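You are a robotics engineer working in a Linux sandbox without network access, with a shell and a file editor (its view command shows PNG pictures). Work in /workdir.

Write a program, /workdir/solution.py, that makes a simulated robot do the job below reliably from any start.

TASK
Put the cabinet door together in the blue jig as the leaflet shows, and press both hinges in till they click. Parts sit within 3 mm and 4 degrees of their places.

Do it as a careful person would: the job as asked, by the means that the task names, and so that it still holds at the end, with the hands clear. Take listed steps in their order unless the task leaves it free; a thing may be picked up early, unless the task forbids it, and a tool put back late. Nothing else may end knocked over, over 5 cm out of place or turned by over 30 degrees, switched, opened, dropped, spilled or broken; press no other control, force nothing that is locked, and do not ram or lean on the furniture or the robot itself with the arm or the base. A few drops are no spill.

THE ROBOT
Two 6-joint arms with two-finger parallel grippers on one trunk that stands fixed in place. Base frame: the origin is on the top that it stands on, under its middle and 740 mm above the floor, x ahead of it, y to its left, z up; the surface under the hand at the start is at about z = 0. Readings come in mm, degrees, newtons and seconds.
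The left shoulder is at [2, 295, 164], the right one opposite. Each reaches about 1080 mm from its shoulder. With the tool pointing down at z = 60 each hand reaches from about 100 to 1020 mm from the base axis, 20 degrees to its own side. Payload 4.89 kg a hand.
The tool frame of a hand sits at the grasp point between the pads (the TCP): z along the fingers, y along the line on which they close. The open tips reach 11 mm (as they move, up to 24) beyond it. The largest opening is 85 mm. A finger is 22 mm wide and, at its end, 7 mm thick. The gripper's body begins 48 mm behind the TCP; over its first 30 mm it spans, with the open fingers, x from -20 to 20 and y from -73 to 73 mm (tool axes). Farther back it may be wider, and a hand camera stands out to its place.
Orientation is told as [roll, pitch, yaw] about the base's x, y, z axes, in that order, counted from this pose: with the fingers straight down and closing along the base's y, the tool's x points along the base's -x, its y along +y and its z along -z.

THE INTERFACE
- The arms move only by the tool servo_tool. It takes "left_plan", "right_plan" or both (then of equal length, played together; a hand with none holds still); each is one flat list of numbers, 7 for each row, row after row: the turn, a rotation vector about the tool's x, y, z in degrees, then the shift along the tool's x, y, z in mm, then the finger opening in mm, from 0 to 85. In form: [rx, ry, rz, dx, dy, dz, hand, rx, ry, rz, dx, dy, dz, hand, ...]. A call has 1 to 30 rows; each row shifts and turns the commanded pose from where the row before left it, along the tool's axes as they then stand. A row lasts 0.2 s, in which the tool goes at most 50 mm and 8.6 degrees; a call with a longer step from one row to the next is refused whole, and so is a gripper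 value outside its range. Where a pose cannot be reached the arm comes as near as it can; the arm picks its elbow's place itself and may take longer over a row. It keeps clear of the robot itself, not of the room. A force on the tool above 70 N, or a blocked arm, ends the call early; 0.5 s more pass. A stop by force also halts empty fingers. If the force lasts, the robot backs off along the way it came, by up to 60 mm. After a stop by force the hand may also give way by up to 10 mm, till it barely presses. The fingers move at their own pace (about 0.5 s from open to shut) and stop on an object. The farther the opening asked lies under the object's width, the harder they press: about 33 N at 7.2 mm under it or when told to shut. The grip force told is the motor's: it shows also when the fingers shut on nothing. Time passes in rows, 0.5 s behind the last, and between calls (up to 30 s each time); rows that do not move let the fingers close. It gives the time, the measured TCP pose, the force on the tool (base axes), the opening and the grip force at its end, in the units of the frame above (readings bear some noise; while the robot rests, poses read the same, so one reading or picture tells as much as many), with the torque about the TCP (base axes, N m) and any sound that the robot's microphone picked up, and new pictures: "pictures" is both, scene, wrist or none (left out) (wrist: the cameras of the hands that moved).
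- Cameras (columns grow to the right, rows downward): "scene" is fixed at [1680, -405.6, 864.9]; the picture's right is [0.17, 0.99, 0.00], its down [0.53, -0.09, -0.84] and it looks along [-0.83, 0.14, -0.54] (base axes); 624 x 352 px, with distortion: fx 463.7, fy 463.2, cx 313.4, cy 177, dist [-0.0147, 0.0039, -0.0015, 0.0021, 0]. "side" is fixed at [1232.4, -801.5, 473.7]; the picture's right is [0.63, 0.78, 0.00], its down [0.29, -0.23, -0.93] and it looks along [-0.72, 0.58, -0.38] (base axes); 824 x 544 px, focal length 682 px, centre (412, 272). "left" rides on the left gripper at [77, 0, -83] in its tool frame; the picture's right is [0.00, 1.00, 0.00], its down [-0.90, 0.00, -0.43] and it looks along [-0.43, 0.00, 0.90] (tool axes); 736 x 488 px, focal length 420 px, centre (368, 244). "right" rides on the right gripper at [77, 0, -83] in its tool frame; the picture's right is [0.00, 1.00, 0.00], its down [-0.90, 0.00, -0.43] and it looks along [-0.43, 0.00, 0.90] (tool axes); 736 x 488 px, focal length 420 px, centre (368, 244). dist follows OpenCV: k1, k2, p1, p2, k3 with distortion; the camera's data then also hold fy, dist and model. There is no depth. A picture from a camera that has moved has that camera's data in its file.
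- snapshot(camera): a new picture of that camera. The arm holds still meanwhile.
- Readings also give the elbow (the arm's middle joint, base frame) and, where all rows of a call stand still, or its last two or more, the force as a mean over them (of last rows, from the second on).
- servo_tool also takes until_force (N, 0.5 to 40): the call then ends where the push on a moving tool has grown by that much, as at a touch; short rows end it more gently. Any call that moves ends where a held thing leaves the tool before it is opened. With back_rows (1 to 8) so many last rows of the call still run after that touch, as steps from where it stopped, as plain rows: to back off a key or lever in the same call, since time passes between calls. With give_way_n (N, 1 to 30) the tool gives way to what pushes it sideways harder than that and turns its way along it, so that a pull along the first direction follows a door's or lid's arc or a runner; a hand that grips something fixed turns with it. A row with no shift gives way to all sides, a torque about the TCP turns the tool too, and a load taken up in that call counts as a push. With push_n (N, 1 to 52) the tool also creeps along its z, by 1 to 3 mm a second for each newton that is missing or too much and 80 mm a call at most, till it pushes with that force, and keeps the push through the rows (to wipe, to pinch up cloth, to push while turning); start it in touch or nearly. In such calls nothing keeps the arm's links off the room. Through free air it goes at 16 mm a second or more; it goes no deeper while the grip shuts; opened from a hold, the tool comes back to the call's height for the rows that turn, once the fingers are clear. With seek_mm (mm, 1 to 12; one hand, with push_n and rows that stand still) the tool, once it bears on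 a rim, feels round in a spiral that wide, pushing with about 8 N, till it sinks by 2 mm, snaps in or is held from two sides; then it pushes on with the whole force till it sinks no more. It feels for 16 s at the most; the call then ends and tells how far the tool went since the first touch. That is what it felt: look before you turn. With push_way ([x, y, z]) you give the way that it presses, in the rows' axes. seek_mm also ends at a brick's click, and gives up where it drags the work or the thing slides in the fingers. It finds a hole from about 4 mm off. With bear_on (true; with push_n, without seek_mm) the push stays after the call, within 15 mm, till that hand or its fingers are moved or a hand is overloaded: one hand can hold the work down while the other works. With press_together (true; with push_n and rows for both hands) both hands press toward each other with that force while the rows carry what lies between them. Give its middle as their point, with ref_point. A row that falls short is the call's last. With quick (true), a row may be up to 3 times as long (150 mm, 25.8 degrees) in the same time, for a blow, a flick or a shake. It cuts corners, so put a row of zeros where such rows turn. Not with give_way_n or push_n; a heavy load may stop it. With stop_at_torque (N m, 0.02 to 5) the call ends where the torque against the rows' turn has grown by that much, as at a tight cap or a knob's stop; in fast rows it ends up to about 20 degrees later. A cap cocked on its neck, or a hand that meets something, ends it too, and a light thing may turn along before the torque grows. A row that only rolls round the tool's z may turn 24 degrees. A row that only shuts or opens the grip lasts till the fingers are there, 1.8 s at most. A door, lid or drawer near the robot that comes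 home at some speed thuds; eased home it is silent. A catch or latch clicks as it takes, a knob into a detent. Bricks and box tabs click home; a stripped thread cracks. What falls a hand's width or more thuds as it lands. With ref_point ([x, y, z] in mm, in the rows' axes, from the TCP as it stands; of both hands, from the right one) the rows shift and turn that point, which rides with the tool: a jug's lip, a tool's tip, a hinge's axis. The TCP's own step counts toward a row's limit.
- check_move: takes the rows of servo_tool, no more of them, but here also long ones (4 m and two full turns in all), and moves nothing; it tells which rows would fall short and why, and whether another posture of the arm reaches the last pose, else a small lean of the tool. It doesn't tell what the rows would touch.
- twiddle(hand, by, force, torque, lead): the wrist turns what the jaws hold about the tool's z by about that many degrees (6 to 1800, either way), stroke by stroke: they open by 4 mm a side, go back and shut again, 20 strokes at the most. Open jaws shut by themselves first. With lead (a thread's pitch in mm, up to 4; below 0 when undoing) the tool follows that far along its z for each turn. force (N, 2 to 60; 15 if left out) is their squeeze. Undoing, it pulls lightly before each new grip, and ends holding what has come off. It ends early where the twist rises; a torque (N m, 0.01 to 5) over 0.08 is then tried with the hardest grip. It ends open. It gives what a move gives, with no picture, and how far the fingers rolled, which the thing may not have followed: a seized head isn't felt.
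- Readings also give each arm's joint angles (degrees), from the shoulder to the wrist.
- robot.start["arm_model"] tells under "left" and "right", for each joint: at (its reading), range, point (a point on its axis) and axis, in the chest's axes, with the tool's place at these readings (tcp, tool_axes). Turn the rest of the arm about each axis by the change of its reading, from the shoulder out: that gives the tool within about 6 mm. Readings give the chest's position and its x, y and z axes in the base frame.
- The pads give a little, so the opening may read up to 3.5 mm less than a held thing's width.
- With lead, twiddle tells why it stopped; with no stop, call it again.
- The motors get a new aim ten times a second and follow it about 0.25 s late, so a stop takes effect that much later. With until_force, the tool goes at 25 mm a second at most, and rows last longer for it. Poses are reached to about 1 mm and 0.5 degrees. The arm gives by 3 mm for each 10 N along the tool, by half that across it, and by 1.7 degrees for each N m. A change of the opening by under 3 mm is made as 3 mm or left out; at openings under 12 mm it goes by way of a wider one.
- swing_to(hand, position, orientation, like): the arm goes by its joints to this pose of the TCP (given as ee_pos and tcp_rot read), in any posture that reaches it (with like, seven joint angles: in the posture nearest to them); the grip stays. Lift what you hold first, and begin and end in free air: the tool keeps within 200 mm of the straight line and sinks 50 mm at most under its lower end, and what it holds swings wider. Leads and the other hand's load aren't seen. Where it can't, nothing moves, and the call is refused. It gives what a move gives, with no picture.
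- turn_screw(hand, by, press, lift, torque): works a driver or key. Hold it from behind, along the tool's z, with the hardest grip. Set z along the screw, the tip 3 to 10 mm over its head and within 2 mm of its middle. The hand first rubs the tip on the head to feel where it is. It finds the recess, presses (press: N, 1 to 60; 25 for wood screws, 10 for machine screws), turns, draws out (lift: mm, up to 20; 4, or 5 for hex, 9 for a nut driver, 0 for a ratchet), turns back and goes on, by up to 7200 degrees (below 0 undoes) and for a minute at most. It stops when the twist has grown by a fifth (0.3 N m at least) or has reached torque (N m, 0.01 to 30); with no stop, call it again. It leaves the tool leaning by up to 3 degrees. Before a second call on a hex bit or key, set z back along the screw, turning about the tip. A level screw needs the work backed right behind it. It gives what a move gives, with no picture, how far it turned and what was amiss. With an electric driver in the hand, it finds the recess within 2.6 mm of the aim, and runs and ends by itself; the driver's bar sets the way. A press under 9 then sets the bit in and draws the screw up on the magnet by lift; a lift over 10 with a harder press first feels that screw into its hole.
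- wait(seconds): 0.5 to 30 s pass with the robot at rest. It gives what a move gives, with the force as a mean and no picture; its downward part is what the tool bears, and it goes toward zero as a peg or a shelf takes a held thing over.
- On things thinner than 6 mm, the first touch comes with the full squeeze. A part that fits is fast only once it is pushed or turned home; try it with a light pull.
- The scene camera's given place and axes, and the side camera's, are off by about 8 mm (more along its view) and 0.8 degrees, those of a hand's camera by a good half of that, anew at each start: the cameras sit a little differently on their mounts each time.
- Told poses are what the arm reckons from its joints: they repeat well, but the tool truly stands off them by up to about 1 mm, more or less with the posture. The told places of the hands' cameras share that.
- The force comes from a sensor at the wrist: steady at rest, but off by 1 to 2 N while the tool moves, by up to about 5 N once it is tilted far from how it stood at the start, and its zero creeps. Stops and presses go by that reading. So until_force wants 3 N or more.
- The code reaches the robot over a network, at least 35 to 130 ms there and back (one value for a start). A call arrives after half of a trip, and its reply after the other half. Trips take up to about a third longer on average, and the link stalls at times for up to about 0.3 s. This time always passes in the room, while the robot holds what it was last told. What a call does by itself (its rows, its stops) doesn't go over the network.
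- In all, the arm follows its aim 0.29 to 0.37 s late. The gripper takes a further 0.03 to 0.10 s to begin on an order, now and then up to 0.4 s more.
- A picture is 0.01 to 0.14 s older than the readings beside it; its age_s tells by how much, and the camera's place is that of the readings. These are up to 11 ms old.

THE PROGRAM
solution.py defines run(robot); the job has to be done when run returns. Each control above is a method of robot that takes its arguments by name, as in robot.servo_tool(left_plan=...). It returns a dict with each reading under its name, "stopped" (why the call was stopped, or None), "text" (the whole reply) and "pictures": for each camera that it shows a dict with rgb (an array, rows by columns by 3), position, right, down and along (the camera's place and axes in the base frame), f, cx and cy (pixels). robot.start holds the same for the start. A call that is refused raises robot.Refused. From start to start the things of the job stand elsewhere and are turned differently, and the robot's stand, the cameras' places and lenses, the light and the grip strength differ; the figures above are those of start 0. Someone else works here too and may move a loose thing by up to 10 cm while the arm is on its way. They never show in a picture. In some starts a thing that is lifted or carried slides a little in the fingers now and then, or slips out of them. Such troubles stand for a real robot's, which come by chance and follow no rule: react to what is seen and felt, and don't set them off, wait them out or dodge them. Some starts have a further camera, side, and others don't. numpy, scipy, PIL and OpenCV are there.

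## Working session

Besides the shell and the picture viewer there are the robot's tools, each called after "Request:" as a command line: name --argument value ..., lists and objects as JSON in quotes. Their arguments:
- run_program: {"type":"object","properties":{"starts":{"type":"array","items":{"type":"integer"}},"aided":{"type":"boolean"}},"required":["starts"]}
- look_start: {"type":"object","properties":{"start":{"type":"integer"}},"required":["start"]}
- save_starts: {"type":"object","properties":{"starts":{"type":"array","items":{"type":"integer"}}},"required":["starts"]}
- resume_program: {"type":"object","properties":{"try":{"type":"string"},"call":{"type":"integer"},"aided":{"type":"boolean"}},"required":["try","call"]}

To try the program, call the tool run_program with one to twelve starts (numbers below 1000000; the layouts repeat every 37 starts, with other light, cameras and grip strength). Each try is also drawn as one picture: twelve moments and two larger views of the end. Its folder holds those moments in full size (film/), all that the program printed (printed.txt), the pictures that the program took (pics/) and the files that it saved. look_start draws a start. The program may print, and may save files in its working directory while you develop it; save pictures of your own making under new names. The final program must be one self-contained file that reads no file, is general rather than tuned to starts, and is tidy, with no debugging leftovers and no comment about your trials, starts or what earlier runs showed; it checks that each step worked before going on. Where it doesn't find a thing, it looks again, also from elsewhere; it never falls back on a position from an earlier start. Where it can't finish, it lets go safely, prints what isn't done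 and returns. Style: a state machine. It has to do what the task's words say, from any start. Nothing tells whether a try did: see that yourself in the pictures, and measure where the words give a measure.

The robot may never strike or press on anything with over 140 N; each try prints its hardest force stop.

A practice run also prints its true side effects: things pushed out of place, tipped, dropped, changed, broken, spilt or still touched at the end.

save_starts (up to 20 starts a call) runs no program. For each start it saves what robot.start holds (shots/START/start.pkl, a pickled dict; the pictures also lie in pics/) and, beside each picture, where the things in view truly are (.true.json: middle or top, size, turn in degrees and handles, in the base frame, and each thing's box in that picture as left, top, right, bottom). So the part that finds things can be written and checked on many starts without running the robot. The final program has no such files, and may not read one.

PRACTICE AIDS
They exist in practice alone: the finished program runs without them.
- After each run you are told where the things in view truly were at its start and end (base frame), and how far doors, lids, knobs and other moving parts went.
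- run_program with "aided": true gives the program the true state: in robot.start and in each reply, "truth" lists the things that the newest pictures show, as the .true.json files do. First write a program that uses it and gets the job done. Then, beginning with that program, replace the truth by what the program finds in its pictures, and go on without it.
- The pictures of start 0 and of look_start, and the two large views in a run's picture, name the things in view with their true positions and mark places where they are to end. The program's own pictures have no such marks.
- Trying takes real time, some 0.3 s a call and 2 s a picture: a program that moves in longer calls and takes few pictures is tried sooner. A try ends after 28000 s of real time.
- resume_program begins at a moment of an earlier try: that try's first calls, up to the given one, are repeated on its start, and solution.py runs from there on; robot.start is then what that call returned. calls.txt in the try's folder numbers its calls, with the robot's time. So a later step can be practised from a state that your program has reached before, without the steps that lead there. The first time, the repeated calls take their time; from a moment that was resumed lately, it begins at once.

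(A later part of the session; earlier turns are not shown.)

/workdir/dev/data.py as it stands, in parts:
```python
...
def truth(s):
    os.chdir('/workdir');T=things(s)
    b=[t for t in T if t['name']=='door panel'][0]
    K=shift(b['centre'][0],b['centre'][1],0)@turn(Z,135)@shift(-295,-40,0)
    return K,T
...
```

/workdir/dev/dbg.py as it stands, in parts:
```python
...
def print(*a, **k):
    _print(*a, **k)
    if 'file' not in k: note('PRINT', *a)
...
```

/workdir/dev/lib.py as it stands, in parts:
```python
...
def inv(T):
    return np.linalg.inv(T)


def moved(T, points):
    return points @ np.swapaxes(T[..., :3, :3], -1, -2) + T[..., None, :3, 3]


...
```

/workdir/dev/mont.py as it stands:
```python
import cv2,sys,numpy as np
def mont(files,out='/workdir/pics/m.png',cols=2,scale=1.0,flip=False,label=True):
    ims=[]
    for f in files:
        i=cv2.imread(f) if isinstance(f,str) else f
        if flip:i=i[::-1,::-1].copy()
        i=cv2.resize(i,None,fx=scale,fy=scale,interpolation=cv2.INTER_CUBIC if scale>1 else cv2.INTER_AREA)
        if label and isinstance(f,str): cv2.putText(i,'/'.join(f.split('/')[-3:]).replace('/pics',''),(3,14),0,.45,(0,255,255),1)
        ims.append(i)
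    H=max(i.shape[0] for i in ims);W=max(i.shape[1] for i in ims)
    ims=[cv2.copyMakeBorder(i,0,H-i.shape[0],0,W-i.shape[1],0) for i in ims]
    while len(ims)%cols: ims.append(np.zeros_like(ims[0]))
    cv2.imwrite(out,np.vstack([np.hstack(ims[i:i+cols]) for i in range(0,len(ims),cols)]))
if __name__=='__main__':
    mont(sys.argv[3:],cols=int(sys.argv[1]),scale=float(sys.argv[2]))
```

```bash
cd /workdir && cat dev/data.py dev/dbg.py dev/dry.py dev/t10.py dev/ed.py dev/res.py dev/b.sh; ls runs 2>/dev/null | tail -5; ls
```

```text
import re,sys,glob,json,pickle,time,os;sys.path.insert(0,'/workdir');sys.path.insert(0,'/workdir/dev')
import numpy as np,cv2
np.set_printoptions(precision=2,suppress=True,linewidth=170)
import lib as S
from lib import *
from lay import things
from mont import mont
STARTS=[0,1,2,4,5,8,13,16,19,23,25,26]
def pic(f):
    j=json.load(open(f[:-4]+'.json'));j['rgb']=cv2.imread(f)[...,::-1];return j
def survey(s):
    d=sorted(glob.glob(f'/workdir/runs/00[78]_start{s}'))[0]
    kit,rec=pickle.load(open(d+'/survey.pkl','rb'))
    fs=[f for f in sorted(glob.glob(d+'/pics/*.png')) if '/000_' not in f]
    fingers=Solids.around(gripper_clouds(85)).at(inv(CAMERA))
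    return kit,[View(pic(f),c,np.eye(4),fingers,b) for f,(c,t,b) in zip(fs,rec)]
def truth(s):
    os.chdir('/workdir');T=things(s)
    b=[t for t in T if t['name']=='door panel'][0]
    K=shift(b['centre'][0],b['centre'][1],0)@turn(Z,135)@shift(-295,-40,0)
    return K,T
def draw(view,things,scale=1,col=None,solids=None):
    im=cv2.resize(view.image[...,::-1].clip(0,255).astype(np.uint8),None,fx=scale,fy=scale,interpolation=cv2.INTER_CUBIC)
    solids=solids or solids_of(things)
    for i,t in enumerate(things):
        P=moved(t.pose,t.shape.edges);P=P[view.shows(P,solids)]
        c=(255,255,0) if t.kind=='kit' else [(0,0,255),(255,0,255),(0,255,255),(0,140,255)][i%4]
        for u in view.pixels(P): cv2.circle(im,tuple(((u+.5)*scale-.5).round().astype(int)),0 if scale<2 else 1,c,-1)
    return im
def calibrated(s):
    K0,V=survey(s);K,P,mounts,vp=pickle.load(open('/workdir/dev/cal.pkl','rb'))[s]
    for v,(p,w) in zip(V,vp):
        v.pose,v.wobble=p,w;v.fingers=Solids.around(gripper_clouds(85)).at(inv(CAMERA@mounts[v.camera]))
    return V,Thing('kit',K),[Thing('bored stile',P[0]),Thing('panel',P[1])],mounts
def load_shot(f,which=0):
    """views, things, part of a dumped shot"""
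    d=os.path.dirname(f);V,T,P=pickle.load(open(f,'rb'));js={g:json.load(open(g[:-4]+'.json')) for g in sorted(glob.glob(d+'/pics/*.png'))}
    out=[];own=[int(os.path.basename(g).split('_')[0]) for c,told,*_ in V for m in [[g for g,j in js.items() if g.endswith(c+'.png') and np.linalg.norm(np.array(j['position'])-told[:3,3])<.12]] if len(m)==1 for g in m];guess=np.median(own)+.6 if own else 1e9
    for c,told,p,w,fi,b in V:
        m=[g for g,j in js.items() if g.endswith(c+'.png') and np.linalg.norm(np.array(j['position'])-told[:3,3])<.12]
        m=sorted(m,key=lambda g:abs(int(os.path.basename(g).split('_')[0])-guess))
        v=View(pic(m[0]),c,np.eye(4),fi and Solids(fi),b);v.pose,v.wobble=p,w;v.files=m;out.append(v)
    return out,[Thing(*t) for t in T],P and Thing(*P)
import builtins
def note(*a):
    print(*[('%.2f' % x if isinstance(x, (float, np.floating)) else x) for x in a], flush=True)
S.note=note;S.shot=lambda *a:0;S.tell=lambda *a:0
from fake import Fake
def job_from(s,things):
    """a job on the kinematic fake with these things known"""
    j=Job(Fake(s,S));c=j.cell;c.kit.pose=things[0].pose;c.parts=list(things[1:]);c.park(j.watcher)
    for pl in j.places:
        for p in c.parts:
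            if p.kind==pl.kind and np.linalg.norm((inv(c.kit.pose)@p.pose)[:3,3]-pl.pose[:3,3])<6: pl.part=p
    return j
def job_at(run,call,state='*'):
    import re
    d=pickle.load(open(sorted(glob.glob(f'/workdir/runs/{run}/s{call:03d}_{state}.pkl'),key=os.path.getmtime)[-1],'rb'))
    n=int(re.search(r'start(\d+)',run)[1])%37
    job=Job(Fake(n if n<27 else 0,S));c=job.cell;allp=job.places+job.stands
    c.kit.pose,c.mounts,c.parts=d['kit'],d['mounts'],[Thing(*p) for p in d['parts']]
    at=lambda L,i:None if i is None else L[i]
    for p,i in zip(job.places,d['fitted']): p.part=at(c.parts,i)
    for h,(aim,asked,held,grasp,width) in d['arms'].items():
        a=c.arms[h];c.robot.T[h]=aim;a.aim,a.asked=aim,(width if held is not None else asked);a.play(aim[None])
        a.held,a.grasp,a.width=at(c.parts,held),grasp,width
    job.part,job.target,job.place,job.alike=at(c.parts,d.get('part')),at(allp,d.get('target')),at(allp,d.get('place')),d.get('alike')
    job.worker,job.origin=c.arms[d['worker']],d.get('origin')
    mk=lambda g:g and GRIPS['hinge'][0].but(**dict(g,onward=mk(g.get('onward'))))
    job.grip=mk(d.get('grip'))
    if d.get('then'): job.then=getattr(job,d['then'])
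    for p,k in zip(job.places,d.get('clicked',[])): p.clicked=k
    job.in_doubt=False
    return job


import pickle
np.set_printoptions(precision=2, suppress=True, linewidth=200)
def note(*a):
    with open('log.txt', 'a') as f:
        print(*[('%.2f' % x if isinstance(x, (float, np.floating)) else x) for x in a], file=f)
_print = print
def print(*a, **k):
    _print(*a, **k)
    if 'file' not in k: note('PRINT', *a)
def tell(cell, p):
    T = inv(cell.kit.pose) @ p.pose
    note('  ', p.kind, T[:3, 3].round(1), 'x', T[:3, 0], 'up', T[2, :3], 'sup', p.support, int(p.seen), 'cover', getattr(p, 'cover', 0))
SHOTS = [0]
def shot(cell, views, name, part=None):
    SHOTS[0] += 1
    if not views: return
    things = [t for t in cell.things() if part is None or t.kind != part.kind or gap(t.pose, part.pose)[0] > 25] + ([part] if part else [])
    solids, ims = solids_of(things), []
    for v in views:
        im = np.ascontiguousarray(v.image[..., ::-1].clip(0, 255).astype(np.uint8))
        for t in things:
            P = moved(t.pose, t.shape.edges); P = P[v.shows(P, solids)]
            for u in v.pixels(P):
                cv2.circle(im, tuple(u.round().astype(int)), 0, (0, 0, 255) if t is part else (255, 255, 0) if t.kind == 'kit' else (255, 0, 255), -1)
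        ims.append(im)
    ims += [ims[0] * 0] * (-len(ims) % 3 if len(ims) > 3 else 0)
    cv2.imwrite('d%02d_%s.jpg' % (SHOTS[0], name), np.vstack([np.hstack(ims[i:i + 3]) for i in range(0, len(ims), 3)]), [1, 90])
    pickle.dump(([(v.camera, v.told, v.pose, v.wobble, v.fingers and v.fingers.faces, v.balls) for v in views], [(t.kind, t.pose) for t in cell.things()], part and (part.kind, part.pose)),
                open('d%02d_%s.pkl' % (SHOTS[0], name), 'wb'))
CALLS = [0]
_call = Cell.call
def call(self, *a, **k):
    CALLS[0] += 1
    r = _call(self, *a, **k)
    odd = [l for l in r['text'].split('\n') if l.strip() and not l.startswith(('time_s', 'left_', 'right_', 'left joints allow', 'right joints allow', 'chest'))]
    keys = [x for x in r if not x.startswith(('time_s', 'left_', 'right_', 'left joints allow', 'right joints allow', 'chest', 'text', 'stopped', 'pictures'))]
    if odd or keys: note('   #', CALLS[0], odd, {x: r[x] for x in keys})
    return r
Cell.call = call
_snap = Cell.view
def snap(self, camera, picture=None):
    CALLS[0] += picture is None
    return _snap(self, camera, picture)
Cell.view = snap
def dump(job, state):
    c = job.cell
    if c.kit.pose is None: return
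    ix = lambda p: c.parts.index(p) if p in c.parts else None
    allp = job.places + job.stands
    g = getattr(job, 'grip', None)
    d = dict(state=state, kit=c.kit.pose, mounts=c.mounts, parts=[(p.kind, p.pose) for p in c.parts], fitted=[ix(p.part) for p in job.places],
             arms={h: (a.aim, a.asked, ix(a.held), a.grasp, a.width) for h, a in c.arms.items()}, part=ix(job.part), worker=job.worker.hand,
             target=job.target and allp.index(job.target), place=job.place and allp.index(job.place), grip=g and dict(g.__dict__, onward=g.onward and dict(g.onward.__dict__, onward=None)), origin=job.origin, rests={h: a.rest for h, a in c.arms.items()},
             alike=getattr(job, 'alike', None), then=getattr(job, 'then', None) and job.then.__name__,
             clicked=[p.clicked for p in job.places], clicks=c.clicks, trail=job.trail)
    pickle.dump(d, open('s%03d_%s.pkl' % (CALLS[0], state), 'wb'))
def run(robot):
    if 'RESUME' not in globals():
        return Job(robot).run()
    import base64
    d = pickle.loads(base64.b64decode(RESUME)); CALLS[0] = d['call']
    start = dict(robot.start); start['arm_model'] = d['arm_model']
    start['pictures'] = {h: dict(p, rgb=np.zeros((488, 736, 3), np.uint8)) for h, p in d['pictures'].items()}
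    robot.start = start
    job = Job(robot); c = job.cell; allp = job.places + job.stands
    c.kit.pose, c.mounts, c.parts = d['kit'], d['mounts'], [Thing(*p) for p in d['parts']]
    at = lambda L, i: None if i is None else L[i]
    for p, i in zip(job.places, d['fitted']): p.part = at(c.parts, i)
    for h, (aim, asked, held, grasp, width) in d.get('arms', {}).items():
        a = c.arms[h]; a.aim, a.asked, a.held, a.grasp, a.width = aim, asked, at(c.parts, held), grasp, width
    job.part, job.target, job.place, job.alike = at(c.parts, d.get('part')), at(allp, d.get('target')), at(allp, d.get('place')), d.get('alike')
    job.worker, job.origin = c.arms[d.get('worker', 'right')], d.get('origin')
    mk = lambda g: g and GRIPS['hinge'][0].but(**dict(g, onward=mk(g.get('onward'))))
    job.grip = mk(d.get('grip'))
    for h, r in d.get('rests', {}).items(): c.arms[h].rest = r
    if d.get('then'): job.then = getattr(job, d['then'])
    for p, k in zip(job.places, d.get('clicked', [])): p.clicked = k
    job.in_doubt = False
    c.clicks, job.trail = d.get('clicks', 0), d.get('trail', [])
    first = getattr(job, d['state'])
    def once():
        del job.survey
        return first
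    job.survey = once
    job.run()
"""dry run of the whole job on the kinematic fake: dry.py start..."""
from data import *
import fake
def layout(s):
    fs=sorted(glob.glob(f'/workdir/runs/*_start{s}/s*_choose.pkl'),key=lambda f:(-int(f.split('/')[3][:3]),f))
    fs=[f for f in fs if not any(i is not None for i in pickle.load(open(f,'rb'))['fitted'])]
    if fs:
        d=pickle.load(open(fs[0],'rb'));return [Thing('kit',d['kit'])]+[Thing(*p) for p in d['parts']]
    V,kit,_,_=calibrated(s)
    return [kit]+[Thing(*p) for p in pickle.load(open('/workdir/dev/parts.pkl','rb'))[s]]
def dry(s,things,verbose=False):
    j=job_from(s%37 if s%37<27 else 0,things);c=j.cell;j.in_doubt=False
    S.CALLS=[0];S.dump=lambda *a:0;log=[]
    def note(*a):
        if a[0]=='plan': log.append(f'{j.part.kind}:{a[1][0]}:{a[2]}:{a[3]:.1f}')
        if a[0] in('again',): log.append(str(a))
        if verbose: print(*a)
    S.note=note
    st=c.robot.servo_tool
    def servo(**kw):
        r=st(**kw)
        for h in HANDS:
            if h+'_plan' in kw and kw[h+'_plan'][-1]==0: r[h+'_opening']=(j.grip.width-.5) if c.arms[h].held is None else c.arms[h].width
        return r
    c.robot.servo_tool=servo
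    j.is_there=lambda *a:True
    j.fit_door=lambda *a:None
    j.review_door=lambda *a:None
    def locate():
        assert len(c.look_at(j.worker,j.part,2))==2 or log.append('FEWVIEWS') or 1
        return j.plan
    j.locate=locate
    def measure(count,focus=None,ahead=()):
        with j.worker.supposed(j.worker.tool,*ahead):
            if not c.look_at(j.watcher,j.part,count,focus,0.1): log.append('NOVIEW')
    j.measure=measure
    def release():
        j.part.support=1;j.part.pose=j.home;j.worker.grasp=inv(j.worker.tool)@j.home
        return Job.release(j)
    j.release=release
    def press():
        c.clicks=5;return Job.press(j)
    j.press=press
    def survey():
        if log: raise KeyError
        return j.choose
    j.survey=survey
    t=time.time()
    try: j.run()
    except KeyError: log.append('GAVE UP')
    print(s,'%.0fs cpu, %.0fs robot'%(time.time()-t,c.readings['time_s']),' '.join(log),flush=True)
if __name__=='__main__':
    for s in map(int,sys.argv[1:]): dry(s,layout(s))
from data import *
S.CALLS=[0]
for run,call in (('024_start12',152),('024_start10',164),('024_start11',139)):
    j=job_at(run,call,'plan');t=time.time()
    try: print(run,j.plan().__name__,time.time()-t)
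    except Trouble as e: print(run,e,time.time()-t)
def sub(f,a,b):
    f='/workdir/'+f
    s=open(f).read(); assert s.count(a)==1,(f,a,s.count(a)); open(f,'w').write(s.replace(a,b))
J='src/p7_job.py'
def between(f,a,b,new):
    s=open('/workdir/'+f).read(); assert s.count(a)==1 and s.count(b)>=1,(a,b,s.count(a),s.count(b))
    i=s.index(a); j=s.index(b,i); open('/workdir/'+f,'w').write(s[:i]+new+s[j:])
"""res.py run call [state]: builds solution.py to resume there"""
import sys,glob,pickle,base64,os,re
run,call=sys.argv[1],int(sys.argv[2])
d=pickle.load(open(sorted(glob.glob(f'/workdir/runs/{run}/s{call:03d}_*.pkl'),key=os.path.getmtime)[-1],'rb'));d['call']=call
if len(sys.argv)>3: d['state']=sys.argv[3]
n=int(re.search(r'start(\d+)',run)[1]);f=f'/workdir/shots/{n}/start.pkl'
st=pickle.load(open(f if os.path.exists(f) else f'/workdir/shots/{n%37}/start.pkl','rb'))
d['arm_model']=st['arm_model'];d['pictures']={h:{k:st['pictures'][h][k] for k in('f','cx','cy')} for h in('left','right')}
os.system('sh /workdir/dev/b.sh dev/dbg.py '+' '.join(sys.argv[4:]))
open('/workdir/solution.py','a').write('\nRESUME = %r\n'%base64.b64encode(pickle.dumps(d)).decode())
print(d['state'])
cd /workdir; cat src/p1_geom.py src/p2_shapes.py src/p3_robot.py src/p4_vision.py src/p4b_search.py src/p5_arm.py src/p6_grasp.py $(ls src/p7*.py 2>/dev/null) > dev/lib.py
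cat dev/lib.py "$@" > solution.py
024_start4
024_start5
024_start7
024_start8
024_start9
dev
lay.py
pics
runs
shots
solution.py
src
src_020
src_022b
start0
```

```bash
cd /workdir && ls runs/024_start12 | head -80; grep -v hardest runs/024_start12/log.txt | grep -n -E "STATE|PRINT|plan|choose|rail" | head -80
```

```text
calls.txt
d01_survey.jpg
d01_survey.pkl
d02_locate.jpg
d02_locate.pkl
d03_measure.jpg
d03_measure.pkl
d04_measure.jpg
d04_measure.pkl
d05_released.jpg
d05_released.pkl
d06_locate.jpg
d06_locate.pkl
d07_measure.jpg
d07_measure.pkl
d08_measure.jpg
d08_measure.pkl
d09_released.jpg
d09_released.pkl
d10_locate.jpg
d10_locate.pkl
d11_there.jpg
d11_there.pkl
d12_locate.jpg
d12_locate.pkl
d13_locate.jpg
d13_locate.pkl
d14_survey.jpg
d14_survey.pkl
d15_locate.jpg
d15_locate.pkl
d16_survey.jpg
d16_survey.pkl
d17_locate.jpg
d17_locate.pkl
d18_survey.jpg
d18_survey.pkl
d19_locate.jpg
d19_locate.pkl
d20_survey.jpg
d20_survey.pkl
d21_locate.jpg
d21_locate.pkl
d22_survey.jpg
d22_survey.pkl
d23_locate.jpg
d23_locate.pkl
d24_survey.jpg
d24_survey.pkl
d25_locate.jpg
d25_locate.pkl
film
film.png
log.txt
pics
printed.txt
s018_choose.pkl
s018_locate.pkl
s023_plan.pkl
s023_take.pkl
s032_carry.pkl
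s035_line_up.pkl
s048_insert.pkl
s083_release.pkl
s088_choose.pkl
s088_locate.pkl
s094_plan.pkl
s094_take.pkl
s103_carry.pkl
s104_line_up.pkl
s116_insert.pkl
s126_release.pkl
s132_choose.pkl
s132_locate.pkl
s137_plan.pkl
s137_take.pkl
s143_locate.pkl
s147_locate.pkl
s152_plan.pkl
s152_recover.pkl
1:STATE survey 0.00 0
7:   rail [-346.5  -89.4   36.7] x [ 0.96  0.28 -0.01] up [-0.01 -1.    0.  ] sup 1.00 1245 cover 0
8:   rail [-277.5    9.4   22.7] x [ 1.    0.03 -0.01] up [-0.01 -1.    0.  ] sup 0.93 1191 cover 0
11:STATE choose 37.90 18
12:choose plain stile [0.] [ 0.  40.  52.5]
13:STATE locate 37.90 18
15:STATE plan 82.50 23
16:plan right line_up 4.30 43.00 [-0.    0.   29.79] [ 0.  0. -1.] [-1.  0. -0.] [ 0.  40.  52.5  0.   0.   0. ]
17:STATE take 82.50 23
21:STATE carry 103.70 32
22:STATE line_up 117.00 35
29:STATE insert 139.70 48
65:STATE release 197.80 83
67:STATE choose 207.80 88
68:choose rail [5.64 6.53 6.37 5.68] [121.5  40.  134. ]
69:STATE locate 207.80 88
70:   rail [-346.5  -89.5   34.5] x [ 0.96  0.28 -0.  ] up [-0. -1. -0.] sup 0.88 804 cover 0.98
71:STATE plan 225.60 94
72:plan right line_up 3.88 81.00 [  0.   -13.98  10.  ] [0. 1. 0.] [0. 0. 1.] [121.5   40.22 134.     0.     0.     0.  ]
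73:STATE take 225.60 94
74:there rail 0.97 286.65 1.00 [ 0.1  -1.5   0.31  0.26  0.01  0.2 ]
75:there rail 0.97 247.68 0.99 [ 0.29 -1.36  0.39  0.23 -0.01  0.12]
77:STATE carry 245.30 103
78:STATE line_up 250.50 104
85:STATE insert 269.80 116
96:STATE release 285.00 126
98:STATE choose 298.40 132
99:choose rail [0.] [-121.5   40.   134. ]
100:STATE locate 298.40 132
101:   rail [-277.5    9.6   21.1] x [1.   0.03 0.  ] up [ 0.   -1.    0.01] sup 0.95 804 cover 1.00
102:STATE plan 312.30 137
103:plan right line_up 2.52 81.00 [  0.   -16.87 -19.74] [0.   0.87 0.5 ] [ 0.   -0.5   0.87] [-121.5    39.74  134.     -0.   -180.     -0.  ]
104:STATE take 312.30 137
105:there rail 1.00 270.00 1.00 [ 0.19 -1.62 -0.01 -0.44  0.06  0.28]
106:there rail 0.19 170.00 0.05 [-0.78 -0.33 -0.24 -0.23 -0.7  -0.09]
108:again the fingers do not get round the rail
109:STATE locate 327.70 143
110:   rail [-225.2   81.5   22. ] x [1.   0.06 0.01] up [0.01 1.   0.  ] sup 0.98 443 cover 1.00
111:again the rail is not made out
112:STATE locate 339.00 147
113:   rail [-224.9   80.6   21.2] x [1.   0.06 0.  ] up [ 0.    1.   -0.01] sup 0.90 713 cover 1.00
114:STATE plan 355.00 152
115:PRINT plan: no grip is found for the rail
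116:STATE recover 355.00 152
117:STATE survey 355.00 152
119:there rail 0.86 1804.86 1.00 [-0.01 -0.02 -0.01 -0.04  0.02  0.01]
123:   rail [121.5  40.  134.4] x [ 1.  0. -0.] up [-0. -0.  1.] sup 0.87 1802 cover 0
124:   rail [-225.1   80.9   22.8] x [ 1.    0.06 -0.  ] up [-0.  1. -0.] sup 0.92 941 cover 0
127:STATE choose 412.10 178
128:choose rail [0.] [-121.5   40.   134. ]
129:STATE locate 412.10 178
130:   rail [-225.1   80.8   21.5] x [1.   0.06 0.01] up [ 0.01  1.   -0.01] sup 0.90 750 cover 1.00
131:STATE plan 455.80 185
132:PRINT plan: no grip is found for the rail
133:STATE recover 455.80 185
134:STATE survey 455.80 185
136:there rail 0.87 1773.87 1.00 [-0.01 -0.01 -0.01 -0.01  0.01 -0.01]
140:   rail [121.5  40.  134.5] x [ 1.  0. -0.] up [-0. -0.  1.] sup 0.87 1774 cover 0
141:   rail [-225.1   80.9   22.8] x [ 1.    0.06 -0.  ] up [-0.  1. -0.] sup 0.92 1154 cover 0
144:STATE choose 506.30 208
145:choose rail [0.] [-121.5   40.   134. ]
146:STATE locate 506.30 208
147:   rail [-224.7   80.4   21.4] x [1.   0.06 0.01] up [ 0.01  1.   -0.  ] sup 0.95 577 cover 1.00
148:STATE plan 538.30 213
149:PRINT plan: no grip is found for the rail
150:STATE recover 538.30 213
151:STATE survey 538.30 213
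153:there rail 0.87 1673.52 0.99 [-0.01 -0.03 -0.01 -0.04  0.    0.01]
157:   rail [121.5  40.  134.4] x [ 1.  0. -0.] up [-0. -0.  1.] sup 0.88 1673 cover 0
158:   rail [-225.2   80.9   22.8] x [1.   0.06 0.  ] up [ 0.  1. -0.] sup 0.90 1146 cover 0
161:STATE choose 592.90 238
162:choose rail [0.] [-121.5   40.   134. ]
163:STATE locate 592.90 238
164:   rail [-225.3   81.6   21.5] x [1.   0.05 0.  ] up [0.   1.   0.01] sup 0.90 784 cover 1.00
165:STATE plan 628.20 245
166:PRINT plan: no grip is found for the rail
167:STATE recover 628.20 245
168:STATE survey 628.20 245
170:there rail 0.85 1771.80 1.00 [-0.02 -0.03 -0.02 -0.05  0.01  0.01]
174:   rail [121.4  40.  134.5] x [ 1.  0. -0.] up [-0. -0.  1.] sup 0.86 1772 cover 0
```

View /workdir/runs/024_start12/d13_locate.jpg

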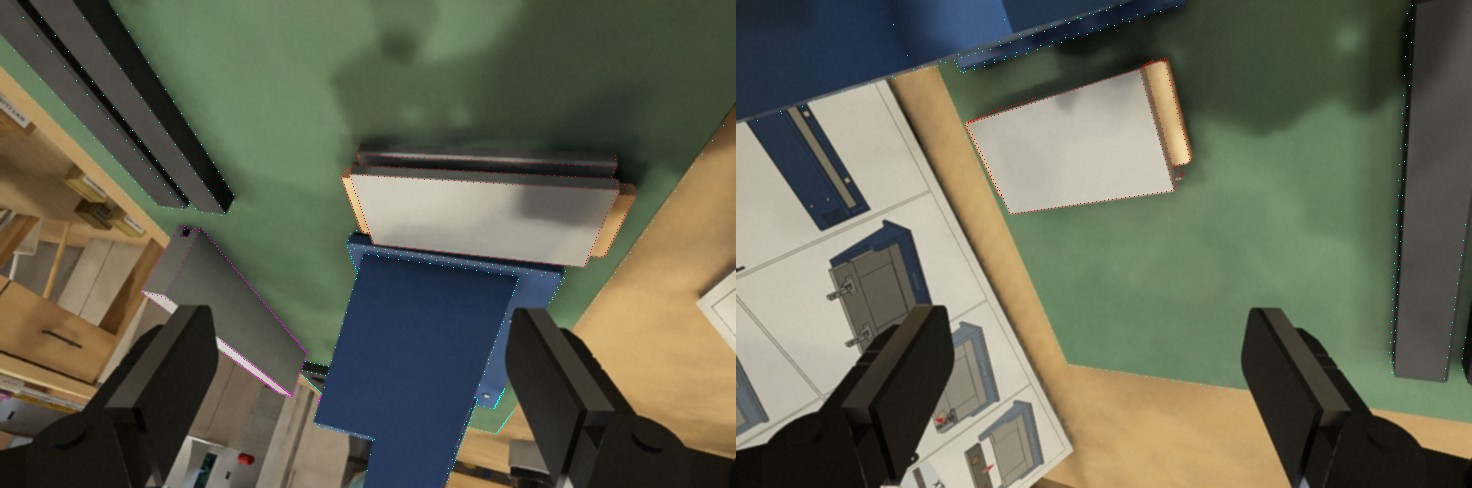

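```bash
cd /workdir && for d in runs/02[0-4]_start*; do echo "$d: $(grep -E '^again|^PRINT' $d/log.txt 2>/dev/null | grep -v hardest | cut -c1-70 | uniq | head -4 | tr '\n' '|')"; done; cat lay.py; cat dev/fake.py
```

```text
runs/020_start0: 
runs/020_start1: 
runs/020_start2: 
runs/020_start8: 
runs/021_start1: 
runs/021_start2: 
runs/022_start0: 
runs/022_start1: 
runs/022_start13: 
runs/022_start23: 
runs/022_start26: 
runs/022_start3: 
runs/022_start6: 
runs/022_start8: 
runs/023_start26: PRINT Not done: a rail is not in its place.|PRINT Not done: a panel is not in its place.|PRINT Not done: a bored stile is not in its place.|PRINT Not done: a hinge is not in its place.|
runs/024_start10: PRINT plan: no grip is found for the rail|PRINT Not done: a rail is not in its place.|PRINT Not done: a panel is not in its place.|PRINT Not done: a bored stile is not in its place.|
runs/024_start11: PRINT plan: no grip is found for the rail|PRINT Not done: a rail is not in its place.|PRINT Not done: a panel is not in its place.|PRINT Not done: a bored stile is not in its place.|
runs/024_start12: again the fingers do not get round the rail|again the rail is not made out|PRINT plan: no grip is found for the rail|PRINT Not done: a rail is not in its place.|
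runs/024_start14: PRINT survey: the left arm did not get through: left hand out of reach|PRINT carry: the rail slipped in the right hand|again the panel does not go home|
runs/024_start15: 
runs/024_start2: again the bored stile stands off the middle|
runs/024_start3: 
runs/024_start4: PRINT line_up: a part of the door has left its place|
runs/024_start5: again the bored stile stands off the middle|
runs/024_start7: 
runs/024_start8: PRINT carry: the rail slipped in the right hand|
runs/024_start9: again the fingers do not get round the rail|again the rail is not made out|PRINT carry: the rail slipped in the right hand|PRINT survey: no free way for the right arm|
import json,glob,numpy as np,pickle,sys
def things(s):
    T={}
    for f in glob.glob(f'shots/{s}/pics/*.true.json'):
        for t in json.load(open(f))['things']:
            T[(t['name'],tuple(t['centre']))]=t
    return list(T.values())
if __name__=='__main__':
  for s in range(int(sys.argv[1]),int(sys.argv[2])):
    T=things(s); st=pickle.load(open(f'shots/{s}/start.pkl','rb'))
    b=([t for t in T if t['name']=='door kit board']+[dict(centre=[534,-187,17],yaw=135,size='??')])[0]
    j=([t for t in T if t['name']=='door jig']+[dict(centre=0,yaw=0)])[0]
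    print('---',s,list(st['pictures']),'board',b['centre'],b['yaw'],b['size'],'jig',j['centre'],j['yaw'],'L',st['left_ee_pos'],'R',st['right_ee_pos'], 'scene',st['pictures']['scene']['position'])
    a=np.radians(b['yaw']);R=np.array([[np.cos(a),np.sin(a)],[-np.sin(a),np.cos(a)]])
    for t in sorted(T,key=lambda t:t['name']):
        if t is b: continue
        p=R@(np.array(t['centre'][:2])-b['centre'][:2])
        print('   %-15s %7.0f %7.0f z %4.0f yaw %5.0f tilt %3.0f'%(t['name'],*p,t['centre'][2],(t['yaw']-b['yaw']+180)%360-180,t['tilt']),t['size'],t['foot_top_z'],{k:v for k,v in t.items() if k not in('name','centre','size','yaw','tilt','foot_top_z','box')} or '')
import sys,pickle,time;sys.path.insert(0,'/workdir')
import numpy as np
np.set_printoptions(precision=2,suppress=True,linewidth=170)
from lay import things
def truthT(t,S):
    return S.shift(t['centre'])@S.turn(S.Z,t['yaw'])
class Fake:
    """kinematic stand-in for the robot: no pictures"""
    class Refused(Exception):pass
    def __init__(s,n,S):
        s.S=S;s.start=pickle.load(open(f'/workdir/shots/{n}/start.pkl','rb'));s.r=dict(s.start,stopped=None);s.L={h:S.Linkage(h,s.start) for h in S.HANDS}
        s.T={h:S.pose(S.Rotation.from_euler('xyz',s.r[h+'_tcp_rot'],degrees=True).as_matrix(),s.r[h+'_ee_pos'])@S.DOWN for h in S.HANDS}
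    def servo_tool(s,**kw):
        S=s.S;s.r=dict(s.r)
        for h in S.HANDS:
            if h+'_plan' in kw:
                rows=np.reshape(kw[h+'_plan'],(-1,7));assert len(rows)<=30
                for r in rows:
                    assert np.linalg.norm(r[:3])<8.6 and np.linalg.norm(r[3:6])<50,r
                    s.T[h]=s.T[h]@S.from_step(np.r_[r[3:6],r[:3]])
                s.r['time_s']+=len(rows)*.2+.6;s.r[h+'_opening']=rows[-1,6]
                s.r[h+'_ee_pos']=s.T[h][:3,3];s.r[h+'_tcp_rot']=S.Rotation.from_matrix((s.T[h]@S.DOWN)[:3,:3]).as_euler('xyz',degrees=True)
                s.r[h+'_joint angles']=np.insert(s.L[h].joints(s.T[h])[0],2,0)
        return s.r
    def snapshot(s,camera):
        p=dict(s.start['pictures'][camera])
        if camera in s.T:
            C=s.T[camera]@s.S.CAMERA;p.update(position=C[:3,3],right=C[:3,0],down=C[:3,1],along=C[:3,2])
        return {'pictures':{camera:p}}
```

```bash
cd /workdir && cat > dev/t11.py <<'E'
from data import *
for s in range(27):
    K,T=truth(s)
    print(s,K[:2,3].round(0),' | '.join(f"{t['name'][:6]} {moved(inv(K),np.array([t['centre']],float))[0].round(0)}" for t in T if any(k in t['name'] for k in('rail','hinge','stile')) and 'centre' in t and not any(k in t['name'] for k in ('holder','rack'))))
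E
cd dev; python t11.py
```

```text
0 [ 499. -222.] plain  [ -1. -58.  41.] | tenone [-228.   60.   28.] | tenone [-336.   -7.   22.] | bored  [   0. -125.   41.] | press- [235. -87.  29.] | press- [ 367. -145.   22.]
1 [ 534. -187.] plain  [  0. -58.  41.] | tenone [-338.  -12.   22.] | tenone [-223.   30.   22.] | bored  [   0. -125.   41.] | press- [229. -46.  29.] | press- [ 317. -157.   22.]
2 [ 463. -187.] plain  [  0. -58.  41.] | tenone [-274. -106.   36.] | tenone [-351. -155.   22.] | bored  [   0. -125.   41.] | press- [235. -87.  29.] | press- [ 433. -111.   17.]
3 [ 463. -187.] plain  [  0. -60.  41.] | tenone [-348.   -9.   22.] | tenone [-203.  -28.   24.] | bored  [   0. -125.   41.] | press- [235. -87.  29.] | press- [390. -47.  24.]
4 [ 534. -187.] plain  [  0. -58.  41.] | tenone [-308.   55.   28.] | tenone [-231.   -1.   22.] | bored  [   0. -125.   41.] | press- [235. -87.  29.] | press- [308. 135.  24.]
5 [ 534. -187.] plain  [-118.  -51.   41.] | tenone [-330.  -24.   22.] | tenone [-199. -169.   19.] | bored  [   0. -125.   41.] | press- [235. -87.  29.] | press- [ 371. -119.   27.]
6 [ 534. -258.] plain  [  0. -58.  41.] | tenone [-406.  -69.   22.] | tenone [-239.    3.   22.] | bored  [   0. -125.   41.] | press- [236. -87.  29.] | press- [ 331. -157.   22.]
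7 [ 569. -222.] plain  [  0. -58.  41.] | tenone [-300.   24.   22.] | tenone [-392. -127.   22.] | bored  [   0. -125.   41.] | press- [ 202. -138.   27.] | press- [410. -39.  21.]
8 [ 499. -152.] plain  [ 299. -198.   10.] | tenone [-233. -159.   22.] | tenone [-437.  -80.   18.] | bored  [   0. -125.   41.] | press- [236. -87.  29.] | press- [435. -53.  17.]
9 [ 534. -187.] plain  [  0. -58.  41.] | tenone [-421. -100.   20.] | tenone [-276.    8.   22.] | bored  [   0. -125.   41.] | press- [235. -87.  29.] | press- [ 349. -152.   27.]
10 [ 463. -187.] plain  [-223.  -29.   41.] | tenone [-233. -145.   22.] | tenone [-404. -132.   22.] | bored  [   0. -125.   41.] | press- [235. -87.  29.] | press- [ 376. -176.   12.]
11 [ 605. -258.] plain  [  0. -58.  41.] | tenone [-396. -140.   22.] | tenone [-216.    3.   22.] | bored  [   0. -125.   41.] | press- [423. -43.  16.] | press- [325. -87.  29.]
12 [ 534. -187.] plain  [  0. -58.  41.] | tenone [-346.  -89.   36.] | tenone [-277.   10.   22.] | bored  [   0. -125.   41.] | press- [248. -44.  29.] | press- [ 390. -124.   27.]
13 [ 463. -187.] plain  [ 16. -66.  41.] | tenone [-108.   -1.   50.] | tenone [-408.  -60.   25.] | bored  [   0. -125.   41.] | press- [235. -87.  29.] | press- [362. -65.  29.]
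14 [ 463. -187.] plain  [-104.  -42.   41.] | tenone [-320.   -9.   22.] | tenone [-469. -106.   16.] | bored  [   0. -125.   41.] | press- [352. -34.  29.] | press- [ 429. -130.   15.]
15 [ 534. -187.] plain  [ 20. -40.  41.] | tenone [-278.   14.   22.] | tenone [-398.  -73.   22.] | bored  [   0. -125.   41.] | press- [235. -87.  29.] | press- [ 364. -112.   27.]
16 [ 499. -222.] plain  [ -1. -58.  41.] | tenone [-154.   -3.   73.] | tenone [-258.  -84.   36.] | bored  [   0. -125.   41.] | press- [235. -87.  29.] | press- [324.  99.  24.]
17 [ 534. -187.] plain  [  0. -58.  41.] | tenone [-232.   15.   22.] | tenone [-182. -176.   18.] | bored  [   0. -125.   41.] | press- [305. 125.  24.] | press- [364. -78.  27.]
18 [ 534. -187.] plain  [ 35. -49.  41.] | tenone [-416. -142.   21.] | tenone [-298.   29.   22.] | bored  [   0. -125.   41.] | press- [235. -87.  29.] | press- [308. 114.  24.]
19 [ 499. -152.] plain  [-53. -39.  41.] | tenone [-286.   15.   22.] | tenone [-387.  -36.   22.] | bored  [   0. -125.   41.] | press- [236. -87.  29.] | press- [ 356. -135.   27.]
20 [ 534. -187.] plain  [  0. -58.  41.] | tenone [-456.  -86.   16.] | tenone [-223.  -10.   22.] | bored  [   0. -125.   41.] | press- [386. -64.  24.] | press- [250. 107.  24.]
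21 [ 534. -187.] plain  [  0. -58.  41.] | tenone [-305.  -30.   22.] | tenone [-398.  -90.   22.] | bored  [   0. -125.   41.] | press- [294. -30.  29.] | press- [400. -94.  24.]
22 [ 534. -187.] plain  [  0. -58.  41.] | tenone [-275.   19.   22.] | tenone [-446. -125.   17.] | bored  [   0. -125.   41.] | press- [235. -87.  29.] | press- [325. -87.  29.]
23 [ 534. -187.] plain  [  0. -58.  41.] | tenone [-214.  -86.   38.] | tenone [-223.    9.   24.] | bored  [   0. -125.   41.] | press- [235. -87.  29.] | press- [ 387. -100.   27.]
24 [ 463. -187.] plain  [ -6. -84.  41.] | tenone [-344. -106.   36.] | tenone [-432. -158.   18.] | bored  [   0. -125.   41.] | press- [233. 131.  23.] | press- [410. -43.  15.]
25 [ 534. -187.] plain  [  0. -58.  41.] | tenone [-305.   -9.   22.] | tenone [-375.   27.   31.] | bored  [   0. -125.   41.] | press- [235. -87.  29.] | press- [383. -53.  24.]
26 [ 569. -222.] plain  [  0. -58.  41.] | tenone [-328.   12.   22.] | tenone [-220.   38.   28.] | bored  [   0. -125.   41.] | press- [ 434. -110.   14.] | press- [297. -44.  29.]
```

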